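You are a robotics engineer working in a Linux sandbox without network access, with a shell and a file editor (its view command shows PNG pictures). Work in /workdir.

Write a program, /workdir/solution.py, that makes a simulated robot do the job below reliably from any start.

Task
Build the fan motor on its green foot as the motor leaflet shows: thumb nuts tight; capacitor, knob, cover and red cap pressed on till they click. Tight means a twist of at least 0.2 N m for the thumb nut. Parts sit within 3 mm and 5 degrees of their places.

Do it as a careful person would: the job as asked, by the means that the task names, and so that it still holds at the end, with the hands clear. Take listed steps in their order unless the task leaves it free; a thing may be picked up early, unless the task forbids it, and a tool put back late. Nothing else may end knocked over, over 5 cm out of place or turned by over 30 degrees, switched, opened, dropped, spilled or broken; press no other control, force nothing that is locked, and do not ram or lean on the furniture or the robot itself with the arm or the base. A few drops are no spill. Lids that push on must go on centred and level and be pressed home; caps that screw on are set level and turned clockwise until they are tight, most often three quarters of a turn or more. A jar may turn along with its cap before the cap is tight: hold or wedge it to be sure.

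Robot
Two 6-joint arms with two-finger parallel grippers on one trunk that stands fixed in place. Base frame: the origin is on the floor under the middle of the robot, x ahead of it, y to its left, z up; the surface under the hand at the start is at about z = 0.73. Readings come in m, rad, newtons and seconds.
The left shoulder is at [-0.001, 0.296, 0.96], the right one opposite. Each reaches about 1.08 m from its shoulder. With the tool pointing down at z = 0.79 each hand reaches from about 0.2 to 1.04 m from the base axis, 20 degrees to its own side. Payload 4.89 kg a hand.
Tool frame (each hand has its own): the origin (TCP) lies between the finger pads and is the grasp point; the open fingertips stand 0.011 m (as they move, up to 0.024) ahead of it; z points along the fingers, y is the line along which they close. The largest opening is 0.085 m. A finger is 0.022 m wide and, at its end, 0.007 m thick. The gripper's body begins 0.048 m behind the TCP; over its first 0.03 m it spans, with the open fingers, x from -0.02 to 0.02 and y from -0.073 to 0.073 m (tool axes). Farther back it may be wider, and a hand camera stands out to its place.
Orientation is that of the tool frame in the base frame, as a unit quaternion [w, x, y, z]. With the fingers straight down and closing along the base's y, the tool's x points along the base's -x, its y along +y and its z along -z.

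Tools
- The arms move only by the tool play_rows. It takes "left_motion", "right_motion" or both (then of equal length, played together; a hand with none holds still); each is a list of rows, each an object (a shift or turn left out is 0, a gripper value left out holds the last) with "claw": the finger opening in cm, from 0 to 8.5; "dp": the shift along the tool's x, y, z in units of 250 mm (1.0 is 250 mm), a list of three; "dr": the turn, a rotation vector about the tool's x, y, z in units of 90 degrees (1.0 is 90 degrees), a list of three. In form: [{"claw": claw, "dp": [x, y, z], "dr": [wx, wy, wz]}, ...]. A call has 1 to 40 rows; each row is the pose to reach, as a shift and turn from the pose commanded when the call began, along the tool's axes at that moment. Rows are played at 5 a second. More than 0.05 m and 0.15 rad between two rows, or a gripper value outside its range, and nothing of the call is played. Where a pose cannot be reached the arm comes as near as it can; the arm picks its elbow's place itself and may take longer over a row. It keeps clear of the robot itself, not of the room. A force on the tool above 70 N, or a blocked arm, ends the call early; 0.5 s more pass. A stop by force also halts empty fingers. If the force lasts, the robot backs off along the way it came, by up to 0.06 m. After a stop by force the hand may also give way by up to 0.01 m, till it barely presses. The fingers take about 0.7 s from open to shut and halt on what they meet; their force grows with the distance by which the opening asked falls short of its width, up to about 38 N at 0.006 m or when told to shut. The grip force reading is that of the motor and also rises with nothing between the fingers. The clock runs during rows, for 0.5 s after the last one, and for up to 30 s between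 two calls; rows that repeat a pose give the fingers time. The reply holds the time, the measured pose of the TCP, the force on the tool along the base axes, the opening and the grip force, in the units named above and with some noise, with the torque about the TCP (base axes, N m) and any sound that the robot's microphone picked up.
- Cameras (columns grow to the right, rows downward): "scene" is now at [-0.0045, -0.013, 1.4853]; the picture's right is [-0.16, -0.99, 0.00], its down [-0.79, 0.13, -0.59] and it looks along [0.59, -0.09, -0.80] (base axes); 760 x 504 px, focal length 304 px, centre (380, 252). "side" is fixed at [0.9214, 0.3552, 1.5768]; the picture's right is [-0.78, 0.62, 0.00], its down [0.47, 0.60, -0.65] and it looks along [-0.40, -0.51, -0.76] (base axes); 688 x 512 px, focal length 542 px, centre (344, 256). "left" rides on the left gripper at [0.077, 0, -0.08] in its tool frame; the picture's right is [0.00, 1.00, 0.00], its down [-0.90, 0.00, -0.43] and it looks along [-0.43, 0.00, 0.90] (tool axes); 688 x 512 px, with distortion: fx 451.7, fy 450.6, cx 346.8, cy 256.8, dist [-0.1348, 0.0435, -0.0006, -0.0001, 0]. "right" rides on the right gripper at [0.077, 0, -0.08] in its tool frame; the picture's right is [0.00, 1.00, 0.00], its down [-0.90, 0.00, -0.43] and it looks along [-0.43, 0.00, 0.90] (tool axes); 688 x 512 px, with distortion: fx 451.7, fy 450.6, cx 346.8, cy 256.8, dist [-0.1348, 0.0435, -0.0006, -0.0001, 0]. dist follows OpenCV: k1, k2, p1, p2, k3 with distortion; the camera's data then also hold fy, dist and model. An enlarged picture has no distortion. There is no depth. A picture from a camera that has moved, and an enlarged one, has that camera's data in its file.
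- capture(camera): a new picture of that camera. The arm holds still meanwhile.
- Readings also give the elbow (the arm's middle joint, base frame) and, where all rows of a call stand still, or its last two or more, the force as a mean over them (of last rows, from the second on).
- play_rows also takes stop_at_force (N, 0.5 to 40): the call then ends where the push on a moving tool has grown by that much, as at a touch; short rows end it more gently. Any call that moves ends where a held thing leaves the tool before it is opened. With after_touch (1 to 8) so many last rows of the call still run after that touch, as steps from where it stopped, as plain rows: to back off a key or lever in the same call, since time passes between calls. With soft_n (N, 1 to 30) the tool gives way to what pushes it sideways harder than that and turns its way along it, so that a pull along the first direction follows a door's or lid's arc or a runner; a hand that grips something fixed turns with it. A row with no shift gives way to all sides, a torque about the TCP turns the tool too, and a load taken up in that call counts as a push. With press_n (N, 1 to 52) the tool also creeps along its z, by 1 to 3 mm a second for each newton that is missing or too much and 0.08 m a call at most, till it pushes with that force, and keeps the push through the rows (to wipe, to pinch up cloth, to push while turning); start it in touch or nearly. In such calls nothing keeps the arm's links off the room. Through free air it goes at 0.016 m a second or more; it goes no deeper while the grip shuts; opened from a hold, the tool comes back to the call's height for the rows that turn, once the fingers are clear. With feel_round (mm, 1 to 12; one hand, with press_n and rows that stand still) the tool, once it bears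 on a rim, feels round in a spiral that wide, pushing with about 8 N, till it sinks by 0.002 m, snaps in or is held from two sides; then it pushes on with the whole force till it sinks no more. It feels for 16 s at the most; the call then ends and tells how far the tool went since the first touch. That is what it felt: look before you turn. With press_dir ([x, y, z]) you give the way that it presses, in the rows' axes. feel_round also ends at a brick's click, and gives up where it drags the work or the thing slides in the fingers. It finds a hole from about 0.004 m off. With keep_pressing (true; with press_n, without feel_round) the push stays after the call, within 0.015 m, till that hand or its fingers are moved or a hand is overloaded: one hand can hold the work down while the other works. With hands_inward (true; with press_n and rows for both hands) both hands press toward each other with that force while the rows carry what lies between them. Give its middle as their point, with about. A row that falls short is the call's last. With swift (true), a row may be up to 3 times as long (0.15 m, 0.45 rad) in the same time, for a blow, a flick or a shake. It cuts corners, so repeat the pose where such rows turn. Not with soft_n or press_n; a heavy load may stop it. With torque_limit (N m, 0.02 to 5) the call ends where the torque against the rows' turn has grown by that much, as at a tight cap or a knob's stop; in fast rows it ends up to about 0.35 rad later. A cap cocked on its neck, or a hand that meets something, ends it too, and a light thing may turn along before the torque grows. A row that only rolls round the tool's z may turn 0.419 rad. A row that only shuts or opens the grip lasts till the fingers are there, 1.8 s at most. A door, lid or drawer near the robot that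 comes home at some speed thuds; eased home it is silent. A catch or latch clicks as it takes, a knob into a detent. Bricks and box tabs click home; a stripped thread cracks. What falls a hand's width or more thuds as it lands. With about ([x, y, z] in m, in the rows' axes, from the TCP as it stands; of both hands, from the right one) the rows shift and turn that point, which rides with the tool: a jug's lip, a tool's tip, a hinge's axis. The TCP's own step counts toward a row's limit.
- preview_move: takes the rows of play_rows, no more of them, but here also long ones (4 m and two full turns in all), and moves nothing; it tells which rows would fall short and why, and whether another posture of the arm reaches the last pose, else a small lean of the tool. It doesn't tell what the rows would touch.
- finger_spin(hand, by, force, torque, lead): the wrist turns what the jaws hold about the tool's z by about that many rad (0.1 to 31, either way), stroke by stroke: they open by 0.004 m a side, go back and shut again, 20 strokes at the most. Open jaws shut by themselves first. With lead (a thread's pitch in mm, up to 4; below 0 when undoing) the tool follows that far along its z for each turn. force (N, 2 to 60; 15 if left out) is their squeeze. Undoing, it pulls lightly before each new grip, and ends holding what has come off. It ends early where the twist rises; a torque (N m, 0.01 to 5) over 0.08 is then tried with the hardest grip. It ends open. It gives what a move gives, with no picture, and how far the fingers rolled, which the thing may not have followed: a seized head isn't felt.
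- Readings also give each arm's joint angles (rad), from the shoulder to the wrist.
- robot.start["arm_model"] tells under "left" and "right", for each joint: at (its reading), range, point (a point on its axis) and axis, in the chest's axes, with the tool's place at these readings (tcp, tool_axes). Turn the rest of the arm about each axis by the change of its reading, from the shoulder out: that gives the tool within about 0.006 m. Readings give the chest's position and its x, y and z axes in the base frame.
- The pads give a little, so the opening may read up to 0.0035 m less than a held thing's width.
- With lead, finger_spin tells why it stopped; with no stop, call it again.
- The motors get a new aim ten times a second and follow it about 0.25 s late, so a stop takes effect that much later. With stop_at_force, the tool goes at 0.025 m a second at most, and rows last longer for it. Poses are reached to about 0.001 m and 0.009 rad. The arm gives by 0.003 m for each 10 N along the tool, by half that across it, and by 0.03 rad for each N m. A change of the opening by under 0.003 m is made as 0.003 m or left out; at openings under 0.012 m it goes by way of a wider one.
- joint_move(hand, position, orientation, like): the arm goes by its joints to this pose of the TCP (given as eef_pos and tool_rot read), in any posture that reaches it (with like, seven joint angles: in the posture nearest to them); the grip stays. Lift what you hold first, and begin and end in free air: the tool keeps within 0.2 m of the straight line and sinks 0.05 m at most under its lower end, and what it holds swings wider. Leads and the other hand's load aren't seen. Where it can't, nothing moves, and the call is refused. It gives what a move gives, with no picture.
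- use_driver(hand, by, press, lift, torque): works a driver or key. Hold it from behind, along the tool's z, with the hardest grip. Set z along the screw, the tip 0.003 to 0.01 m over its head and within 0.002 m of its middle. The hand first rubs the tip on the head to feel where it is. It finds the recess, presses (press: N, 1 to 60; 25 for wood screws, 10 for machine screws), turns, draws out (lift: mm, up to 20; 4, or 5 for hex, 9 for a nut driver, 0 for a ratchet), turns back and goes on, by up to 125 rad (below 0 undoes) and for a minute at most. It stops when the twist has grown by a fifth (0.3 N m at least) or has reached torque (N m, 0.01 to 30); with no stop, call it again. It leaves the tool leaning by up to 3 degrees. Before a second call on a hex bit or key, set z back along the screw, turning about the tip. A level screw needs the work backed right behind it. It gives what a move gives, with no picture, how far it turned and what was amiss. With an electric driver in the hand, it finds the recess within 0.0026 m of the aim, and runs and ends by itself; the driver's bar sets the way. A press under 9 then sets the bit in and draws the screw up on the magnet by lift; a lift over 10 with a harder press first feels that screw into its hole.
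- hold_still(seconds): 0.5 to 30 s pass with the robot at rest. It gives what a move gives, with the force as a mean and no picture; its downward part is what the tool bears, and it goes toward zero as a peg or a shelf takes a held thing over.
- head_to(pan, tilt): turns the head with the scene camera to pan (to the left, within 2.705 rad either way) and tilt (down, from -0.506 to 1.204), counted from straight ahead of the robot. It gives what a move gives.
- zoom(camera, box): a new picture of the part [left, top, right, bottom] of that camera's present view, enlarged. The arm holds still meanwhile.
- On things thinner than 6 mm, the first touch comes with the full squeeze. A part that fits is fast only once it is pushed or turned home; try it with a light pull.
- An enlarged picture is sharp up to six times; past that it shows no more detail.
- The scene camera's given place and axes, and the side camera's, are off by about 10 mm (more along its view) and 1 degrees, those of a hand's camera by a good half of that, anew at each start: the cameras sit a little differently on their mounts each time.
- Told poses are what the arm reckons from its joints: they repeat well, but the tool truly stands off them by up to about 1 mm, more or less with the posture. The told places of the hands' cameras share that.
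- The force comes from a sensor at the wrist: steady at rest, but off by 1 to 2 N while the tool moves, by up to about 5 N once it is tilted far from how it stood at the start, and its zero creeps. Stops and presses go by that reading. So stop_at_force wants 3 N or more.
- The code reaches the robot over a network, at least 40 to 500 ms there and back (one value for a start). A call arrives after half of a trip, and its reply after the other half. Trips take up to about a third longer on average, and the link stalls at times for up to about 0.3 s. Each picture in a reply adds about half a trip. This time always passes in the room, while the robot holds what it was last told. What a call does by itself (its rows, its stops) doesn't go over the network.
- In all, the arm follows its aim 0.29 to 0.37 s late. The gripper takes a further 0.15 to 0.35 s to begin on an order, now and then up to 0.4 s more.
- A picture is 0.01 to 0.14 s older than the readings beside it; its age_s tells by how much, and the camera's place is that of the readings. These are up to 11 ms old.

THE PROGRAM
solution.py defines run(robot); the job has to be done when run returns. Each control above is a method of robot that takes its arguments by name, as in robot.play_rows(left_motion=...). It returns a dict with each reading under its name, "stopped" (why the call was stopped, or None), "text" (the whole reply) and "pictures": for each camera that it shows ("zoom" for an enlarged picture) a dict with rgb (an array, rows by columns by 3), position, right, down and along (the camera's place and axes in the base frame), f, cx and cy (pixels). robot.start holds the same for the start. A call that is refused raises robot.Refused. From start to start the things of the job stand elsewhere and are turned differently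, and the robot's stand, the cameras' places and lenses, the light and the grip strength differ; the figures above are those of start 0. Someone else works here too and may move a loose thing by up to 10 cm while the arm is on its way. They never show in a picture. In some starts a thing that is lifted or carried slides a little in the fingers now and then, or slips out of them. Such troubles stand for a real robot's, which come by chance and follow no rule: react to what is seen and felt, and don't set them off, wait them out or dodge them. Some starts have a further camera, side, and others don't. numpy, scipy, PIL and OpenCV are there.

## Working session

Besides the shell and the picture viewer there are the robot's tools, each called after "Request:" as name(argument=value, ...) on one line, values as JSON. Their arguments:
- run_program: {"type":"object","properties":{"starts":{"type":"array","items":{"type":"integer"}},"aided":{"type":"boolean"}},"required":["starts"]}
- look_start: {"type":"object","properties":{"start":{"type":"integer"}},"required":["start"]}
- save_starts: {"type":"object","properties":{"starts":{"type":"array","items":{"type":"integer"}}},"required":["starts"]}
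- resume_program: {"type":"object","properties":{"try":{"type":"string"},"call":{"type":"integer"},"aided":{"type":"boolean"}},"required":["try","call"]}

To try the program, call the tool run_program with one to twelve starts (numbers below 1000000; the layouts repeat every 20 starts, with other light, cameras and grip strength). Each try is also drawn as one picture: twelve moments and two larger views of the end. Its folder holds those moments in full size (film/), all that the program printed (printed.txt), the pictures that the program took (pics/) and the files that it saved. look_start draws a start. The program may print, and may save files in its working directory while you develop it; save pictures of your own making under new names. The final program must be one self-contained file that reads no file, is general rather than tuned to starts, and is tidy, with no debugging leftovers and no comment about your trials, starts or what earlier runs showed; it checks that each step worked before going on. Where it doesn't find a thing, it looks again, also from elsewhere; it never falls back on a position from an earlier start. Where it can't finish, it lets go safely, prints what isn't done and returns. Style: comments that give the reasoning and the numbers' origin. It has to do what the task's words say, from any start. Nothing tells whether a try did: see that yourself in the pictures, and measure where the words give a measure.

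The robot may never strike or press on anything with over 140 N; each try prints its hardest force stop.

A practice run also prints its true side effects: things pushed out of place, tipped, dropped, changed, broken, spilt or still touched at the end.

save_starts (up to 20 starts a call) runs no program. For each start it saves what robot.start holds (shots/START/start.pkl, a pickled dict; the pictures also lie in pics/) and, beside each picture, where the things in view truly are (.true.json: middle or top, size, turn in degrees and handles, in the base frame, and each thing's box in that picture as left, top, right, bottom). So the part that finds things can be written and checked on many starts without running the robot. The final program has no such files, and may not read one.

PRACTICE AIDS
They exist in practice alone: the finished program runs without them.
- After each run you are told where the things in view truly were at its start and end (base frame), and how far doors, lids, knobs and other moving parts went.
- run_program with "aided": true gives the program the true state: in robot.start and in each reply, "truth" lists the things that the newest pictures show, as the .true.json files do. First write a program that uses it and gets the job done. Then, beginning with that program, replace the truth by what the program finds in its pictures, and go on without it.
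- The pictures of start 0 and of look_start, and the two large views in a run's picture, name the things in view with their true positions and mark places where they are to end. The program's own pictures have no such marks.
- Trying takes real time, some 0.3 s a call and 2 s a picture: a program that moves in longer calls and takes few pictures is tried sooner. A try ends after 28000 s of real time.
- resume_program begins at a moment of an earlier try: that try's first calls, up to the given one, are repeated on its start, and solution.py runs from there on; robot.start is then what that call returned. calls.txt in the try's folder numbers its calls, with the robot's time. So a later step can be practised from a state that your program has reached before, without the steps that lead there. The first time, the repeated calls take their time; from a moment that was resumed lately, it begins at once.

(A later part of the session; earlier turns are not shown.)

```bash
cd /workdir; cat src/82_job* src/86_build*
```

```text
# ---------------------------------------------------------------------------------------------
# Taking parts up and setting them down
# ---------------------------------------------------------------------------------------------

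class Handler(Planner):
    def look_again(self, thing):
        """Replaces what is known of a loose part by what new pictures show; None if it isn't found nearby."""
        if thing in self.bench.things:
            self.bench.things.remove(thing)
        found = self.search(thing.kind, thing.middle)
        if found and norm(found.middle - thing.middle) < 4:
            found.failures, found.snags = thing.failures, thing.snags
        return found

    def sight_part(self, arm, thing):
        """The pose of a part as the hand sees it from just above; None if it doesn't lie as was thought."""
        kind, blockers = thing.kind, self.bench.blockers(thing.middle, thing)
        views = [arm.look(thing.middle, kind.radius + 8)]
        prior = stiffness((3, 3, .2), (.003, .003, .1 if kind.period or thing.pose.tilt > .1 else 1e-4))
        starts = [thing.pose] + [thing.pose @ kind.flip] * (not kind.plain and not thing.examined)
        fits = [fit(kind.shape, start, views, prior, (3, 2, 1.5, 1, .7, .5), blockers, pivot=kind.middle)
                for start in starts]
        seen = max(fits, key=lambda pose: evidence(kind, pose, views, blockers))
        merit = merit_of(kind, seen, views, blockers, .6)
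        log(f'hover: merit {merit:.2f} colour {colour_match(kind, seen, views):.2f} flip', [round(evidence(kind, pose, views, blockers)) for pose in fits], 'moved', seen.p - thing.pose.p, pz(seen))  # DEV
        dbg(f'hover {kind.name} {merit:.2f}', views[0], [(kind.shape, seen)], blockers)  # DEV
        same = seen is fits[0] and norm(seen(kind.middle) - thing.middle) < 4
        return seen if same and merit > (.45 if thing.examined else .7) else None

    def pick_up(self, thing, plan):
        """Looks at the part from just above, takes it and lifts it."""
        arm, kind, hold, tool = plan.arm, thing.kind, plan.take.hold, plan.take.tool
        self.use(arm)
        back = norm(plan.take.hover.p - tool.p)
        thing.failures.append(tool.R)
        self.travel(arm, plan.take.hover, hold.wide, thing.snags)
        seen = self.sight_part(arm, thing)
        if not seen:
            self.look_again(thing)
            raise Setback(f'the {kind.name} was not as it had been seen')
        thing.pose, tool = seen, seen.spun(hold.spin) @ hold.pose
        arm.move(arm.toward(tool.backed(back - 15)))
        if not arm.feel(tool) and norm(arm.pose.p - tool.p) > hold.slack:
            log('blocked', arm.pose.p - tool.p)  # DEV
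            thing.snags.append(arm.finger_ends())
            arm.move(arm.aim.backed(back), stride=15.)
            self.look_again(thing)
            raise Setback(f'the fingers met something on their way to the {kind.name}')
        log('at grasp: err', arm.pose.p - tool.p)  # DEV
        arm.grip(0)
        # Shutting, the fingers centre the part.
        held = arm.pose.inv() @ seen
        arm.load, arm.hold, arm.held = thing, hold, held.shifted(-Y * held(seen.inv()(tool.p))[1])
        self.bench.things.remove(thing)
        self.check_load(arm)
        # The heaviest part weighs 5 N; what holds on much harder is not to be torn off.
        free = arm.move(arm.aim.shifted(Z * 8), rest=0, stop_at_force=12.)
        self.check_load(arm)
        if not free:
            self.let_go(arm)
            raise Setback(f'the {kind.name} is stuck')
        arm.move(arm.aim.shifted(Z * 17), stride=10.)
        self.check_load(arm)

    def sight_load(self, arm):
        """Measures how the part lies in the fingers; False if it isn't seen there."""
        kind = arm.load.kind
        view = arm.look((arm.pose @ arm.held)(kind.middle), kind.radius + 10)
        due, axes = arm.pose @ arm.held, arm.pose.R
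        grip = due.inv()(arm.pose(Z * (fingertip(arm.hold.width) - 4))) * Z
        # Mostly the part is as it was taken, or has turned onto its flats. It may also have slid or swung.
        tight, loose = stiffness((1, .5, .4), (.008, .02, .02), axes), stiffness((3, .7, 3), (.01, .15, .15), axes)
        starts = [(due.spun(by), tight, 1.) for by in ((0, -.13, .13, -.26, .26, -.39, .39) if kind.period else (0,))]
        starts += [(due.turned(axes[:, 1] * by, due(grip)).shifted(axes[:, 2] * down), loose, .88)
                   for by, down in ((0, 0), (-.15, 0), (.15, 0), (0, 3), (0, 7))]
        found = []
        for start, prior, odds in starts:
            seen = fit(kind.shape, start, [view], prior, (3, 2, 1.5, 1, .7, .5, .4), pivot=grip, every=2)
            found.append((odds * support(kind.shape, seen, [view]) / kind.shows, seen))
        merit, seen = max(found, key=first)
        log(f'in hand: merit {merit:.2f} {np.array([m for m, _ in found])} shift', (seen(grip) - due(grip)) @ arm.pose.R, 'turn', np.degrees(rotvec(seen.R @ due.R.T)) @ arm.pose.R)  # DEV
        dbg(f'held {kind.name} {merit:.2f}', view, [(kind.shape, seen)])  # DEV
        if merit > .45:
            arm.held = arm.pose.inv() @ seen
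        return merit > .45

    def let_go(self, arm):
        """Opens the fingers a little and draws them up; the part is entered where it was let go."""
        thing = arm.load
        thing.pose, arm.load = arm.pose @ arm.held, None
        self.bench.things.append(thing)
        arm.grip(min(arm.hold.wide, arm.hold.width + 6))
        cloud, across = self.bench.cloud(), arm.aim.R[:, 1]
        top = cloud[np.linalg.norm((cloud - thing.middle)[:, :2], axis=1) < 60, 2].max()
        # The pads first slide off along their own faces.
        off = arm.aim.shifted(20 * unit(Z - across * across[2]))
        arm.move(off, off.shifted(Z * max(top + 20 - lowest(off, arm.opening), 0)), stride=15.)
        return thing

    def set_down(self, arm, pose):
        """Lowers the load till it stands on the table, or on the board if that is there."""
        self.travel(arm, pose.shifted(Z * 25) @ arm.held.inv())
        self.sight_load(arm)
        arm.move(arm.toward(pose.shifted(Z * 18) @ arm.held.inv()))
        arm.feel(pose.shifted(-Z * 8) @ arm.held.inv(), 4.)
        self.check_load(arm)
        self.bench.used.append(pose(arm.load.kind.middle))
        return self.let_go(arm)

    def stage(self, thing, plan):
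        """Carries a part to a free spot and looks how it lies there."""
        self.pick_up(thing, plan)
        self.set_down(plan.arm, plan.put.frame.spun(-plan.take.hold.spin))
        thing.failures, thing.snags = [], []
        self.look_again(thing)

    def empty(self, arm):
        """Puts a part that is still held back where it was taken, or else straight down; gives the part."""
        thing = arm.load
        if arm.has_load():
            with contextlib.suppress(Setback):
                return self.set_down(arm, thing.pose)
        if arm.has_load():
            arm.feel(arm.pose.shifted(Z * (TABLE - 8 - thing.kind.bottom(arm.pose @ arm.held))), 4.)
            return self.let_go(arm)
        # It has slipped out, and is looked for on whatever is below.
        pose, arm.load = arm.pose @ arm.held, None
        arm.grip(arm.hold.wide)
        arm.move(arm.aim.shifted(Z * 40), stride=15.)
        thing.pose = pose.shifted(-Z * self.bench.fall(pose(thing.kind.skin)))
        return thing
# ---------------------------------------------------------------------------------------------
# Building
# ---------------------------------------------------------------------------------------------

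class Job(Handler):
    def wanted(self):
        return [step.kind for step in STEPS if not step.thing]

    def choose(self, kind):
        """The loose part of a kind that lies best, with its attitude made sure of."""
        if not self.bench.loose(kind):
            self.take_stock(self.wanted())
        if not self.bench.loose(kind):
            # The map of the whole table doesn't reach as high as the motor.
            self.search(kind, self.bench.foot.p + Z * 80)
        for thing in sorted(self.bench.loose(kind),
                            key=lambda thing: norm(thing.middle - self.bench.foot.p) + 300 * len(thing.failures)):
            sure = thing.examined or thing.pose.tilt < .01 or abs(thing.pose.axis[2]) < .01
            found = thing if sure else self.look_again(thing)
            if found:
                return found
        raise Setback(f'no {kind.name} was found')

    def sight_foot(self, arm):
        """Measures where the foot is as the arm reckons in this posture."""
        bench, view, assembly = self.bench, arm.look(), self.bench.assembly()
        load = [(arm.load.kind.shape, arm.pose @ arm.held)]
        prior = stiffness((2, 2, .5), (1e-4, 1e-4, .02))
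        foot = fit(assembly, bench.foot, [view], prior, (3, 2, 1.5, 1, .7, .5), load, every=2)
        quality = support(assembly, foot, [view], load)
        log(f'foot: support {quality:.2f} shift', foot.p - bench.foot.p, 'now', pz(foot))  # DEV
        dbg(f'foot {quality:.2f}', view, [(assembly, foot)], load)  # DEV
        if quality < .2:
            self.look_again(self.empty(arm))
            self.find_foot_again()
            raise Setback('the foot was not where it had been')
        bench.move_foot(foot)

    def sight_seat(self, arm, step):
        """Measures the foot and the part's mate; gives the seat as it is entered and as it ends."""
        self.sight_foot(arm)
        bench, load = self.bench, [(arm.load.kind.shape, arm.pose @ arm.held)]
        seat = bench.foot @ step.seat
        if step.kind is NUT:
            top = seat.p + Z * step.entry
            view, blockers = arm.look(top, 30), bench.blockers(top, FOOT) + load
            foot = fit(FOOT, bench.foot, [view], stiffness((.5, .5, .05), 1e-4), (1, .7, .5, .4), blockers)
            log(f'stud: support {support(FOOT, foot, [view], blockers):.2f} moved', (foot.p - bench.foot.p) @ arm.pose.R)  # DEV
            dbg('stud', view, [(FOOT, foot)], blockers)  # DEV
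            seat = foot @ step.seat
        if not step.mate:
            return seat, seat
        mate = next(thing for thing in bench.things if thing.built and thing.kind is step.mate)
        kind = mate.kind
        top = mate.pose(Z * kind.height)
        view = arm.look(top - Z * 10, 35) if kind is ROTOR else arm.look(mate.middle, kind.radius + 5)
        # The rotor stands in its lower bearing, and may lean within the stator.
        prior, pivot = standing(kind, .6, .15, .02, .015 if kind is ROTOR else .003), Z * 14 * (kind is ROTOR)
        blockers = bench.blockers(top, mate) + load
        seen = fit(kind.shape, mate.pose, [view], prior, (2, 1.5, 1, .7, .5, .4), blockers, pivot=pivot)
        quality = support(kind.shape, seen, [view], blockers)
        log(f'mate: support {quality:.2f} top moved', seen(Z * kind.height) - top, 'off', bench.foot.inv()(seen(Z * kind.height)) - step.seat.p)  # DEV
        dbg('mate', view, [(kind.shape, seen)], blockers)  # DEV
        if quality > .25:
            mate.pose = seen
        entry = seat.shifted((mate.pose(Z * kind.height) - seat.p) * [1, 1, 0])
        return entry, seat if step.kind is SILVER else entry

    @staticmethod
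    def height(arm, seat):
        """How far the load is above its seat."""
        return (arm.pose @ arm.held).p[2] - seat.p[2]

    def insert(self, arm, step, spin):
        """Lowers the load onto its seat; where it catches, it is sighted again and tried a little to the side."""
        def tool(seat, height):
            return seat.spun(spin).shifted(Z * height) @ arm.held.inv()

        cross = [X, -X, Y, -Y]
        for offsets in ([0 * X], [0 * X] + [.8 * way for way in cross], [1.6 * way for way in cross]):
            # From 35 mm over the shaft the camera sees past the part to the shaft's top.
            self.travel(arm, tool(self.bench.foot @ step.seat, step.entry + (35 if step.mate is ROTOR else 12)))
            if not self.sight_load(arm):
                raise Setback(f'the {step.kind.name} does not lie in the fingers as it should')
            entry, seat = self.sight_seat(arm, step)
            # The silver shield goes over the shaft, which may lean, and brings it upright before it meets the studs.
            stages = [(entry, step.entry - 6), (seat, step.entry - 12)] * (seat is not entry) + [(seat, -3)]
            for offset in offsets:
                aside = rot(Z * lean_and_yaw(arm.pose.R)[1]) @ offset
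                arm.move(arm.toward(tool(entry.shifted(aside), step.entry + 4)))
                for place, height in stages:
                    if not arm.feel(tool(place.shifted(aside), height)):
                        break
                self.check_load(arm)
                log(f'down {offset[:2]}: height {self.height(arm, seat):.2f} off', ((arm.pose @ arm.held).p - seat.p)[:2], 'force', arm.force)  # DEV
                if self.height(arm, seat) < step.inside:
                    return seat
                arm.move(arm.aim.shifted(Z * (step.entry + 4 - self.height(arm, seat))), stride=15.)
        raise Setback(f'the {step.kind.name} would not go onto its seat')

    def press(self, arm, seat, force):
        """The arm gives by 0.3 mm for each N."""
        arm.feel(arm.pose.shifted(-Z * (max(self.height(arm, seat), 0) + 2 + .35 * force)), force)
        log(f'pressed {force}: height {self.height(arm, seat):.2f} clicks', arm.clicks, arm.force)  # DEV

    def click_home(self, arm, seat, clicks):
        """Pushes the load down, harder each time, till it clicks, and then the rest of the way."""
        for force in (12, 20, 28, 36, 40):
            if arm.clicks == clicks:
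                self.press(arm, seat, force)
        fast = arm.clicks > clicks or self.holds_on(arm)
        if fast and (arm.force[2] < 12 or self.height(arm, seat) > .7):
            # The hand springs back after a stop and may pull at the part. With the pads, it gives 0.45 mm for each N.
            sink = max(self.height(arm, seat), 0) + .45 * max(18 - arm.force[2], 0)
            arm.move(arm.aim.shifted(-Z * sink), stop_at_force=40.)
            log(f'home: height {self.height(arm, seat):.2f}', arm.force)  # DEV
        return fast

    @staticmethod
    def holds_on(arm):
        """Tries the load with a light pull, after easing off the push."""
        arm.move(arm.aim.shifted(Z * .3 * max(arm.force[2], 0)))
        return not arm.feel(arm.pose.shifted(Z * 6), 4.) and arm.has_load()

    def grip_anew(self, arm, twist):
        """Lets go of the nut, turns the wrist's last joint to twist and grips again; gives the torque's zero."""
        arm.grip(NUT.width + 6)
        arm.roll(arm.twist(arm.aim) - twist)
        zero = arm.torque[2]
        arm.grip(0)
        self.check_load(arm)
        return zero

    def screw_down(self, arm):
        """Turns the nut in strokes of nearly a whole turn till it is tight."""
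        nut = arm.pose @ arm.held
        tool = upright(nut.p + Z * (NUT.tips[0] + fingertip(NUT.width)), lean_and_yaw(arm.pose.R)[1]) @ Pose(R=DOWN)
        arm.grip(NUT.width + 6)
        arm.move(arm.toward(tool))
        arm.held = arm.pose.inv() @ nut
        # The thread's pitch is just under 1 mm, and the nut has 6.4 mm to go: seven or eight strokes.
        for stroke in range(12):
            zero = self.grip_anew(arm, 2.8)
            free = arm.roll(5.6, .85, torque_limit=.15)
            log(f'stroke {stroke} free {free} twist {arm.twist(arm.pose):.2f} height {(arm.pose @ arm.held).p[2] - TABLE - 100:.2f}', arm.force, arm.torque)  # DEV
            if not free and self.tighten(arm, zero):
                if stroke > 3:
                    return True
                # Tight so soon, it is cocked on the thread.
                for _ in range(stroke + 2):
                    self.grip_anew(arm, -2.8)
                    arm.roll(-5.6, -.85)
                break
        if self.holds_on(arm):
            self.let_go(arm)
            raise Stop('a thumb nut is on its stud, but could not be made tight')
        return False

    @staticmethod
    def tighten(arm, zero):
        """Turns on in short steps, reading the twist at rest; it grows by 0.3 to 0.6 N m for each rad."""
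        best, enough = 0., 1.12 * TIGHT
        while arm.twist(arm.aim) > -2.7 and best < 1.5 * TIGHT:
            arm.roll(min(.3 if best < .75 * TIGHT else .12, arm.twist(arm.aim) + 2.85), rest=2)
            twist = arm.torque[2] - zero
            best = max(best, twist)
            log(f'   tighten {twist:.3f} at {arm.twist(arm.pose):.2f}')  # DEV
            # Where it falls again, the fingers have slipped over the knurl and can do no more.
            if best > enough and twist < best - .025:
                break
        return best > enough

    def sits(self, thing, step, views):
        """Whether pictures show a part on its seat, within the task's 3 mm and 5 degrees."""
        bench, kind = self.bench, thing.kind
        blockers, seat = bench.blockers(thing.middle, thing), bench.foot @ step.seat
        turn = thing.pose.yaw - seat.yaw
        seat = seat.spun(turn - wrap(turn, kind.period) if kind.period else turn)
        prior = standing(kind, 1., .7, .02, .02)
        seen = fit(kind.shape, seat, views, prior, (2, 1.5, 1, .7, .5), blockers, pivot=kind.middle)
        merit = support(kind.shape, seen, views, blockers) / kind.shows
        log(f'after: merit {merit:.2f} rel. seat', seat.inv()(seen(kind.middle)) - kind.middle, 'tilt %.1f' % math.degrees(seen.tilt))  # DEV
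        [dbg(f'built {kind.name} {merit:.2f}', view, [(kind.shape, seen)], blockers) for view in views]  # DEV
        if merit < .4 or norm(seen(kind.middle) - seat(kind.middle)) > 3 or seen.tilt > math.radians(5):
            return False
        thing.pose = seat
        return True

    def build_in(self, thing, step, plan):
        arm, kind, clicks = plan.arm, thing.kind, plan.arm.clicks
        spin = plan.put.frame.yaw - (self.bench.foot @ step.seat).yaw - plan.take.hold.spin
        self.pick_up(thing, plan)
        seat = self.insert(arm, step, spin)
        if step.finish == 'screw' and not self.screw_down(arm):
            raise Setback('the thumb nut did not take its thread')
        if step.finish == 'click' and not self.click_home(arm, seat, clicks):
            raise Setback(f'the {kind.name} did not click')
        self.let_go(arm)
        if not (self.sits(thing, step, [arm.look(thing.middle, kind.radius + 20)])
                or self.sits(thing, step, self.views_round(thing.middle, kind.radius + 16))):
            self.look_again(thing)
            raise Setback(f'the {kind.name} does not sit on its seat')
        thing.built, step.thing = True, thing

    def attempt(self, step):
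        """Builds a part in, or brings it a stage nearer to that."""
        thing = self.choose(step.kind)
        # A part that slipped out over its seat may have slid home by itself.
        if (not step.finish and norm(thing.middle - (self.bench.foot @ step.seat)(step.kind.middle)) < 2
                and self.sits(thing, step, self.views_round(thing.middle, step.kind.radius + 16))):
            thing.built, step.thing = True, thing
            return
        plan, at_once = self.plan_next(thing, step)
        if at_once:
            log_plan('build', thing, plan)  # DEV
            self.build_in(thing, step, plan)
            return
        if not plan:
            thing, plan = self.plan_room(thing)
        log_plan('stage', thing, plan)  # DEV
        self.stage(thing, plan)

    def plan_room(self, thing):
        """A neighbour that hems a part in, and a way to move it aside."""
        skin = cKDTree(thing.pose(thing.kind.skin))
        gaps = [(skin.query(other.pose(other.kind.skin))[0].min(), other) for other in self.bench.things
                if other is not thing and not other.built]
        thing.failures, thing.snags = [], []
        for gap, other in sorted(gaps, key=first):
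            plan = self.plan_staging(other) if gap < 60 else None
            if plan:
                return other, plan
        self.look_again(thing)
        raise Setback(f'no way was found to take the {thing.kind.name}')

    def do(self, step):
        """Tries till the step is done; setbacks are mended, up to a number that chance alone hardly reaches."""
        setbacks = 0
        for _ in range(24):
            try:
                for arm in self.arms:
                    if arm.load:
                        self.look_again(self.empty(arm))
                self.attempt(step)
            except (Setback, self.robot.Refused) as setback:
                print(f'Setback: {setback}.')
                log('SETBACK', setback)  # DEV
                setbacks += 1
            if step.thing:
                return
            if setbacks == OPT.get('setbacks', 8): break  # DEV
            if setbacks == 12:
                break
        raise Stop(f'the {step.kind.name} could not be built in')

    def build(self):
        if not self.bench.foot: self.take_stock(self.wanted(), self.get_bearings())  # DEV
        #FINAL self.take_stock(self.wanted(), self.get_bearings())
        for step in STEPS:
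            if step.thing: continue  # DEV
            save_state(self, STEPS.index(step))  # DEV
            self.do(step)
            if STEPS.index(step) == OPT.get('last'): return  # DEV

    def leave(self):
        """Sets down what is still held, and takes the hands away."""
        for arm in self.arms:
            if arm.load:
                self.empty(arm)
            with contextlib.suppress(Setback, self.robot.Refused):
                self.park(arm)


def run(robot):
    #FINAL job = Job(robot)
    job = dev_job(robot)  # DEV
    try:
        job.build()
        print('The fan motor is built.')
    except (Stop, robot.Refused) as reason:
        print(f'Stopped: {reason}. Not built in: {", ".join(kind.name for kind in job.wanted())}.')
    except Exception: log(traceback.format_exc()); print(traceback.format_exc()[-500:]); return  # DEV
    job.leave()
```

```bash
cd /workdir; cat src/70_hands* src/74_finder*; cat dev/t42.py; cat dev/t21.py
```

```text
# ---------------------------------------------------------------------------------------------
# Moving about over the bench
# ---------------------------------------------------------------------------------------------

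class Stop(Exception):
    """The job can't be finished."""


class Setback(Stop):
    """An attempt went wrong in a way that another attempt may mend."""


class Hands:
    """Both arms. One works while the other rests high up at its side."""

    WRIST = 60 * vec((0, 0, -1), (.8, 0, -.6), (-.8, 0, -.6), (0, .8, -.6), (0, -.8, -.6))

    def __init__(self, robot):
        self.robot, self.bench = robot, Bench()
        self.arms = [Arm(robot, 'left'), Arm(robot, 'right')]

    def use(self, arm):
        for other in self.arms:
            if other is not arm:
                self.park(other)

    def park(self, arm):
        if norm(arm.aim.p - arm.rest.p) > 30:
            self.travel(arm, arm.rest)

    def body(self, arm, tool, opening):
        """Points on the hand, the underside of the wrist and the load, which may swing down if it is the rotor."""
        points = [tool(hand_skin(round(opening))), (arm.wrist(tool)[:, None] + self.WRIST).reshape(-1, 3)]
        if arm.load:
            points.append((tool @ arm.held)(arm.load.kind.skin[::5]))
            points += [tool.p - Z * norm(arm.held.p)] * (arm.load.kind is ROTOR)
        return np.vstack(points)

    def way(self, arm, goal, opening):
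        """Poses that lead through free air to the goal or to above it; None if the arm can't go there."""
        rise = self.bench.skyline()
        # Where the straight way passes too near the shoulder, the way leads by the arm's own side of the table.
        for goals in ([goal], [Pose((520, 200 * arm.sign, 1020), DOWN), goal]):
            line = [arm.aim, *arm.route(goals, stride=32.)]
            own = vec(*(tool.p[2] for tool in line))
            safe = own + 15 + [max(rise(self.body(arm, tool, width)) for width in {opening, arm.opening})
                               for tool in line]
            if np.any(safe > own + 1):
                # The hand stays high till a step past an obstacle, climbs and sinks at about 45 degrees,
                # and doesn't dip between two obstacles.
                index = np.arange(len(line))
                heights = np.max(safe - 30 * np.maximum(abs(index[:, None] - index) - 1, 0), 1)
                heights = np.minimum(np.maximum.accumulate(heights), np.maximum.accumulate(heights[::-1])[::-1])
                goals = [tool.shifted(Z * max(lift, 0)) for tool, lift in zip(line, heights - own)]
                # The repeated poses keep the lagging arm from cutting the corners.
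                goals = [goals[0], *goals, goals[-1], goal.shifted(Z * max(safe[-1] - own[-1], 0))]
            if arm.reaches([*goals, goal]):
                return goals
        return None

    def travel(self, arm, goal, opening=None, snags=None):
        """Takes the hand to a pose: fast where it is clear of everything, and the rest by feel."""
        arm.recheck_aim()
        goals = self.way(arm, goal, arm.opening if opening is None else opening)
        if not goals:
            raise Setback(f'the {arm.side} arm has no way to where it is needed')
        arrived = arm.move(*goals, opening=opening, rest=2)
        self.check_load(arm)
        if arrived and goals[-1].p[2] > goal.p[2] + 1:
            arrived = arm.feel(goal)
            self.check_load(arm)
        if not arrived and norm(arm.pose.p - goal.p) > 4:
            if snags is not None:
                snags.append(arm.finger_ends())
            arm.move(arm.aim.shifted(Z * 20), stride=10.)
            raise Setback(f'the {arm.side} arm was stopped on its way')

    def check_load(self, arm):
        if arm.load and not arm.has_load():
            raise Setback(f'the {arm.load.kind.name} is not in the fingers')

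    def views_round(self, at, radius):
        """Pictures of a ball from up to four sides, from as near as the surroundings allow."""
        views, rise = [], self.bench.skyline()
        for arm in sorted(self.arms, key=lambda arm: norm(arm.base - at) + 120 * (arm.aim.p[2] > 1100)):
            self.use(arm)
            ahead = arm.twist(Pose(at, DOWN))
            for twist in np.sign(arm.twist(arm.aim) + 1e-6) * vec(2.35, .8, -.8, -2.35):
                turned = [rot(Z * (twist - ahead + by)) @ DOWN for by in (0, -.4, .4)]
                tools = [Pose(at - R @ CAMERA(Z * (max(220, 2 * radius) + extra)), R)
                         for extra in (0, 70, 140, 220) for R in turned]
                for tool in tools:
                    if (arm.strain(tool) < math.inf and in_sight(at, tool) and rise(self.body(arm, tool, 85)) < -15
                            and self.way(arm, tool, 85)):
                        with contextlib.suppress(Setback):
                            self.travel(arm, tool, 85)
                            views.append(arm.look(at, radius))
                        break
            if len(views) >= 3:
                break
        dump_views(views, 'round')  # DEV
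        return views
# ---------------------------------------------------------------------------------------------
# Finding the foot and the parts
# ---------------------------------------------------------------------------------------------

class Finder(Hands):
    def shoot(self, arm, eye, at):
        """A picture from high above all things; if the arm falls short, it shows nearly as much."""
        R = DOWN @ rot(Y * (.445 - math.atan2(at[0] - eye[0], eye[2] - at[2])))
        arm.move(Pose(eye - R @ CAMERA.p, R), rest=2, opening=85)
        return arm.look()

    def rise(self, arm):
        """Brings an arm up to the height of the overviews, with the other one out of its way."""
        self.use(arm)
        if arm.aim.p[2] < 1050:
            self.park(arm)

    def overviews(self, arm, forward=0.):
        self.rise(arm)
        return [self.shoot(arm, vec(x + forward, y * arm.sign - 80, 1330), vec(x + 330, y * arm.sign - 80, TABLE))
                for x, y in ((400, 410), (470, 245), (410, 85))]

    def close_views(self, arm, plate):
        """The foot with the hand turned four ways, which tells the camera's error from the foot's place."""
        views, at = [], plate.p + Z * 45
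        for yaw in (-2.2, -1., 1., 2.2):
            R = rot(Z * yaw) @ DOWN
            arm.move(Pose(at - R @ CAMERA(Z * 390), R), rest=2)
            views.append(arm.look(at, 115))
        return views

    def sweep(self, arm, plate):
        """Pictures of this arm's side of the table, staggered so that edges of all directions shift between them."""
        self.rise(arm)
        views = []
        for i, y in enumerate((90, 240) if arm.sign > 0 else (-70, -220, -370)):
            for j in (0, 1, 2)[::(-1) ** i]:
                at = plate.p + (160 * j - 110 + 35 * (-1) ** i * arm.sign, y + 25 * (-1) ** j, 0)
                eye = vec(np.clip(at[0] - 40, 290 + 35 * (i % 2), 720 - 35 * (i % 2)), at[1], 1150)
                views.append(self.shoot(arm, eye, at))
        return views

    def adjust(self, arm, views, plate):
        """Sets the camera's mount from views of the foot; gives the foot's pose, or None if they don't agree."""
        views = [view for view in views if view.inside(view.project(plate.p)[0], 60)]
        best = 0., None, None
        guesses = [vec(0, 0, 0), *(9 * sign * axis for axis in (Z, X, Y) for sign in (1, -1))]
        for guess, yaw in itertools.product(guesses, (0, PI)):
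            foot, mount = calibrate(views, plate.spun(yaw) @ PLATE_MIDDLE.inv(), Pose(guess),
                                    (18, 14, 12, 10, 8, 6, 5, 4, 3, 3, 2, 2, 1.5, 1, .7, .5, .5))
            quality = support(FOOT, foot, views)
            views[-1].camera = views[-1].told @ mount
            pads = support(PADS, views[-1].tool, views[-1:], reach=.3)
            log(f'adjust {arm.side} {len(views)} {guess} {yaw:.1f} foot {quality:.2f} pads {pads:.2f}', pz(foot), mount.p, np.degrees(rotvec(mount.R)))  # DEV
            best = max(best, (quality + .2 * pads, foot, mount), key=first)
            if quality > .48 and pads > .7:
                break
        for view in views:
            view.shed()
        if best[0] < .45:
            return None
        arm.mount = best[2]
        return best[1]

    def get_bearings(self):
        """Finds the foot, and by it the errors of both hand cameras; gives the pictures of the table."""
        for arm in self.arms:
            arm.move(Pose((*arm.aim.p[:2], 1100), DOWN), arm.rest, opening=85)
        for forward in (0, 120, -80):
            views = [view for arm in self.arms[::-1] for view in self.overviews(arm, forward)]
            plate, feet = find_foot(views), []
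            for arm in self.arms if plate else []:
                self.rise(arm)
                close = self.close_views(arm, plate)
                views += self.sweep(arm, plate)
                feet.append(self.adjust(arm, close + [view for view in views if view.arm is arm], plate))
            if feet and all(feet):
                break
        else:
            raise Setback('the green foot was not found')
        self.bench.foot = upright((*(feet[0].p + feet[1].p)[:2] / 2, TABLE), feet[0].yaw)
        table = self.bench.foot(np.mgrid[-200:200:5., -450:250:5., 0:1].reshape(3, -1).T)
        for arm, foot in zip(self.arms, feet):
            arm.bias = self.bench.foot.p - foot.p
            arm.aim, arm.pose = arm.aim.shifted(arm.bias), arm.pose.shifted(arm.bias)
            own = [view for view in views if view.arm is arm]
            for view in own:
                arm.place(view)
            arm.wood = np.median(np.vstack([colours_at(view, table) for view in own]), 0)
        return views

    def find_foot_again(self):
        """Finds the foot afresh, with what is built on it."""
        bench, assembly = self.bench, self.bench.assembly()
        views = self.views_round(bench.foot.p + Z * 40, 220)
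        plate = find_foot(views) if views else None
        starts = [bench.foot] + [plate.spun(yaw) @ PLATE_MIDDLE.inv() for yaw in (0, PI) if plate]
        prior = stiffness((30, 30, .5), (1e-4, 1e-4, .3))
        fits = [fit(assembly, start, views, prior, (12, 8, 6, 4, 3, 2, 1.5, 1, .7), every=2) for start in starts]
        bench.move_foot(max([bench.foot, *fits], key=lambda foot: support(assembly, foot, views)))

    def take_stock(self, wanted, views=None):
        """Maps the whole table afresh and enters all the wanted parts that it can find."""
        bench = self.bench
        plate = bench.foot @ PLATE_MIDDLE
        views = views or [view for arm in self.arms for view in self.overviews(arm) + self.sweep(arm, plate)]
        dump_views(views, 'survey')  # DEV
        low, high = bench.foot.p + (-300, -630, 0), bench.foot.p + (450, 400, 70)
        survey = Survey(views, low, high, TABLE + 300)
        bench.things = [thing for thing in bench.things if thing.built]
        bench.map_clutter(survey)
        missing = bench.identify(survey, wanted)
        log('stock: missing', [k.name for k in missing], *(f'\n    {t.kind.name} {t.merit:.2f} {pz(t.pose)}' for t in bench.things if not t.built))  # DEV
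        if missing:
            survey = Survey(views, low, high, known=bench.blockers(bench.foot.p, reach=math.inf))
        for kind in missing:
            self.pick_out(kind, survey, 7)

    def pick_out(self, kind, survey, visits):
        """Goes to the places where a survey hints at a part, and enters it if close pictures show it."""
        return next(filter(None, (self.examine(kind, at) for at in survey.suspects(kind, self.bench)[:visits])), None)

    def examine(self, kind, at):
        """Looks from all sides for a part near a point, in any attitude; enters and gives it, or None."""
        bench, reach = self.bench, 1.5 * kind.radius + 9
        views, merit, pose = self.views_round(at, reach), 0., None
        if len(views) > 1:
            step = float(np.clip(kind.radius / 15, 1, 2))
            survey = Survey(views, at - reach, at + reach, step=step, known=bench.blockers(at))
            merit, pose = survey.best_fit(kind, bench)
            log('examine', kind.name, len(views), at, [(round(float(max(e, -99))), round(float(m), 2), str(P(kind.middle)), round(math.degrees(P.tilt))) for e, m, P in sorted(survey.found, key=first, reverse=True)[:3]])  # DEV
        if pose: [dbg(f'examine {kind.name} {merit:.2f}', view, [(kind.shape, pose)], bench.blockers(at)) for view in views]  # DEV
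        if merit < .55:
            bench.searched.append((kind, at))
            return None
        thing = bench.add(kind, at_rest(kind, pose))
        thing.examined = True
        return thing

    def search(self, kind, near):
        """Looks for a part that isn't where it was: it may have rolled, or been moved by up to 100 mm."""
        bench = self.bench
        thing = self.examine(kind, near)
        if not thing:
            at, reach = vec(*near[:2], TABLE + 10), 125 + kind.radius
            views = self.views_round(at, reach)
            if len(views) > 2:
                survey = Survey(views, at - reach, at + reach, known=bench.blockers(at, reach=2 * reach))
                bench.map_clutter(survey)
                thing = self.pick_out(kind, survey, 4)
        return thing
# chain of plans from odd attitudes in the open
import sys;sys.path.insert(0,'dev')
from t21 import *
part,of=map(int,sys.argv[1].split('/'));seen=set();todo=[]
for st in STEPS:
    if st.kind in seen or (len(sys.argv)>2 and st.kind.name.split()[0] not in sys.argv[2:]): continue
    seen.add(st.kind);k=st.kind
    for name,R in [('side',rot(Y*PI/2))]+[('side2',rot(Y*PI/2)@rot(Z*PI/2))]*(k.period==PI)+[('over',rot(Y*PI))]*(not k.plain and k is not ROTOR):
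        todo.append((st,name,R))
for st,name,R in todo[part::of]:
    k=st.kind;out=[];T=time.time()
    for yaw in (.4,):
        b=bench_of(G,f'runs/024_start52/state_{STEPS.index(st)}.pkl');job=job_of(b);th=b.loose(k)[0]
        spot=b.free_spots(k,th)[0];P=Pose(R=rot(Z*yaw)@R);P=P.shifted(spot-P(k.middle));th.pose=at_rest(k,P.shifted(Z*(TABLE-k.bottom(P))))
        for n in range(5):
            p,once=job.plan_next(th,st)
            if not p: out.append('NONE');break
            if once: out.append('build');break
            fr=p.put.frame.spun(-p.take.hold.spin)
            out.append(f'w{p.take.hold.width:.0f} {math.degrees(p.take.tilt):.0f}>{math.degrees(p.put.tilt):.0f} =>{math.degrees(fr.tilt):.0f}')
            if .1<fr.tilt<1.2: fr=fr.turned(shortest_turn(fr.axis,Z),fr(k.middle));fr=fr.shifted(Z*(TABLE-k.bottom(fr)))
            th.pose=at_rest(k,fr.shifted(-Z*3));b.used.append(th.middle)
    print(k.name,name,out,f'{time.time()-T:.0f}s',flush=True)
# planner on saved states: t21.py RUN.START[:state]
import sys;sys.path.insert(0,'dev')
from vtools import *
G=load_src();globals().update(G)
np.set_printoptions(precision=1,suppress=True,linewidth=200)
class Fake:
    start=pickle.load(open('shots/0/start.pkl','rb'))
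    def preview_move(s,**k):
        assert all(len(v)<=40 for v in k.values()); return {'text':'ok'}
def show(w,th,p,d):
    if not p: print('  ',w,'NO PLAN',th.kind.name,th.middle,round(math.degrees(th.pose.tilt)),f'{d:.1f}s');return
    h=p.take.hold;lean=math.degrees(math.atan2(-h.pose.axis[0],-h.pose.axis[2]))
    print('  ',w,th.kind.name,th.middle,round(math.degrees(th.pose.tilt)),p.arm.side,f'lean {lean:.0f} w {h.width:.0f} cost {h.cost:.1f} low {lowest(p.take.tool,h.width)-730:.1f} tilts {math.degrees(p.take.tilt):.0f} {math.degrees(p.put.tilt):.0f} crowd {p.take.crowding:.2f} {p.put.crowding:.2f} {d:.1f}s',flush=True)
def job_of(b):
    job=Job(Fake());job.bench=b
    for a in job.arms: a.aim=a.pose=a.rest
    return job
def trial(job,th,st,always=False):
    t=time.time();p=job.plan_building(th,st)
    if p and (always or p.take.crowding>1 or time.time()-t>4): show('build',th,p,time.time()-t)
    if not p:
        t=time.time();p=job.plan_staging(th,st);show('stage',th,p,time.time()-t)
        t=time.time();p=job.plan_freeing(th);show('free',th,p,time.time()-t)
if __name__=='__main__':
  for s in sys.argv[1:]:
    print(s);fp,fR,th,rel=pickle.load(open(f'dev/scene{s}.pkl','rb'))
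    b=Bench();job=job_of(b);b.foot=Pose(fp,fR);b.clutter=spread_evenly(rel[rel[:,2]>735],2.5);b.forget(b.foot(FOOT_SKIN));b.drop_specks()
    for n,p,R in th:
        P=Pose(p,R);k=kind_named(G,n)
        if P.tilt<.25 and n!='cover': P=P.turned(shortest_turn(P.axis,Z),P(k.middle))
        b.add(k,at_rest(k,P))
    b.drop_specks()
    for st in STEPS:
        loose=b.loose(st.kind)
        if not loose: continue
        th=loose[0];trial(job,th,st);th.pose=b.foot@st.seat;th.built=True
```

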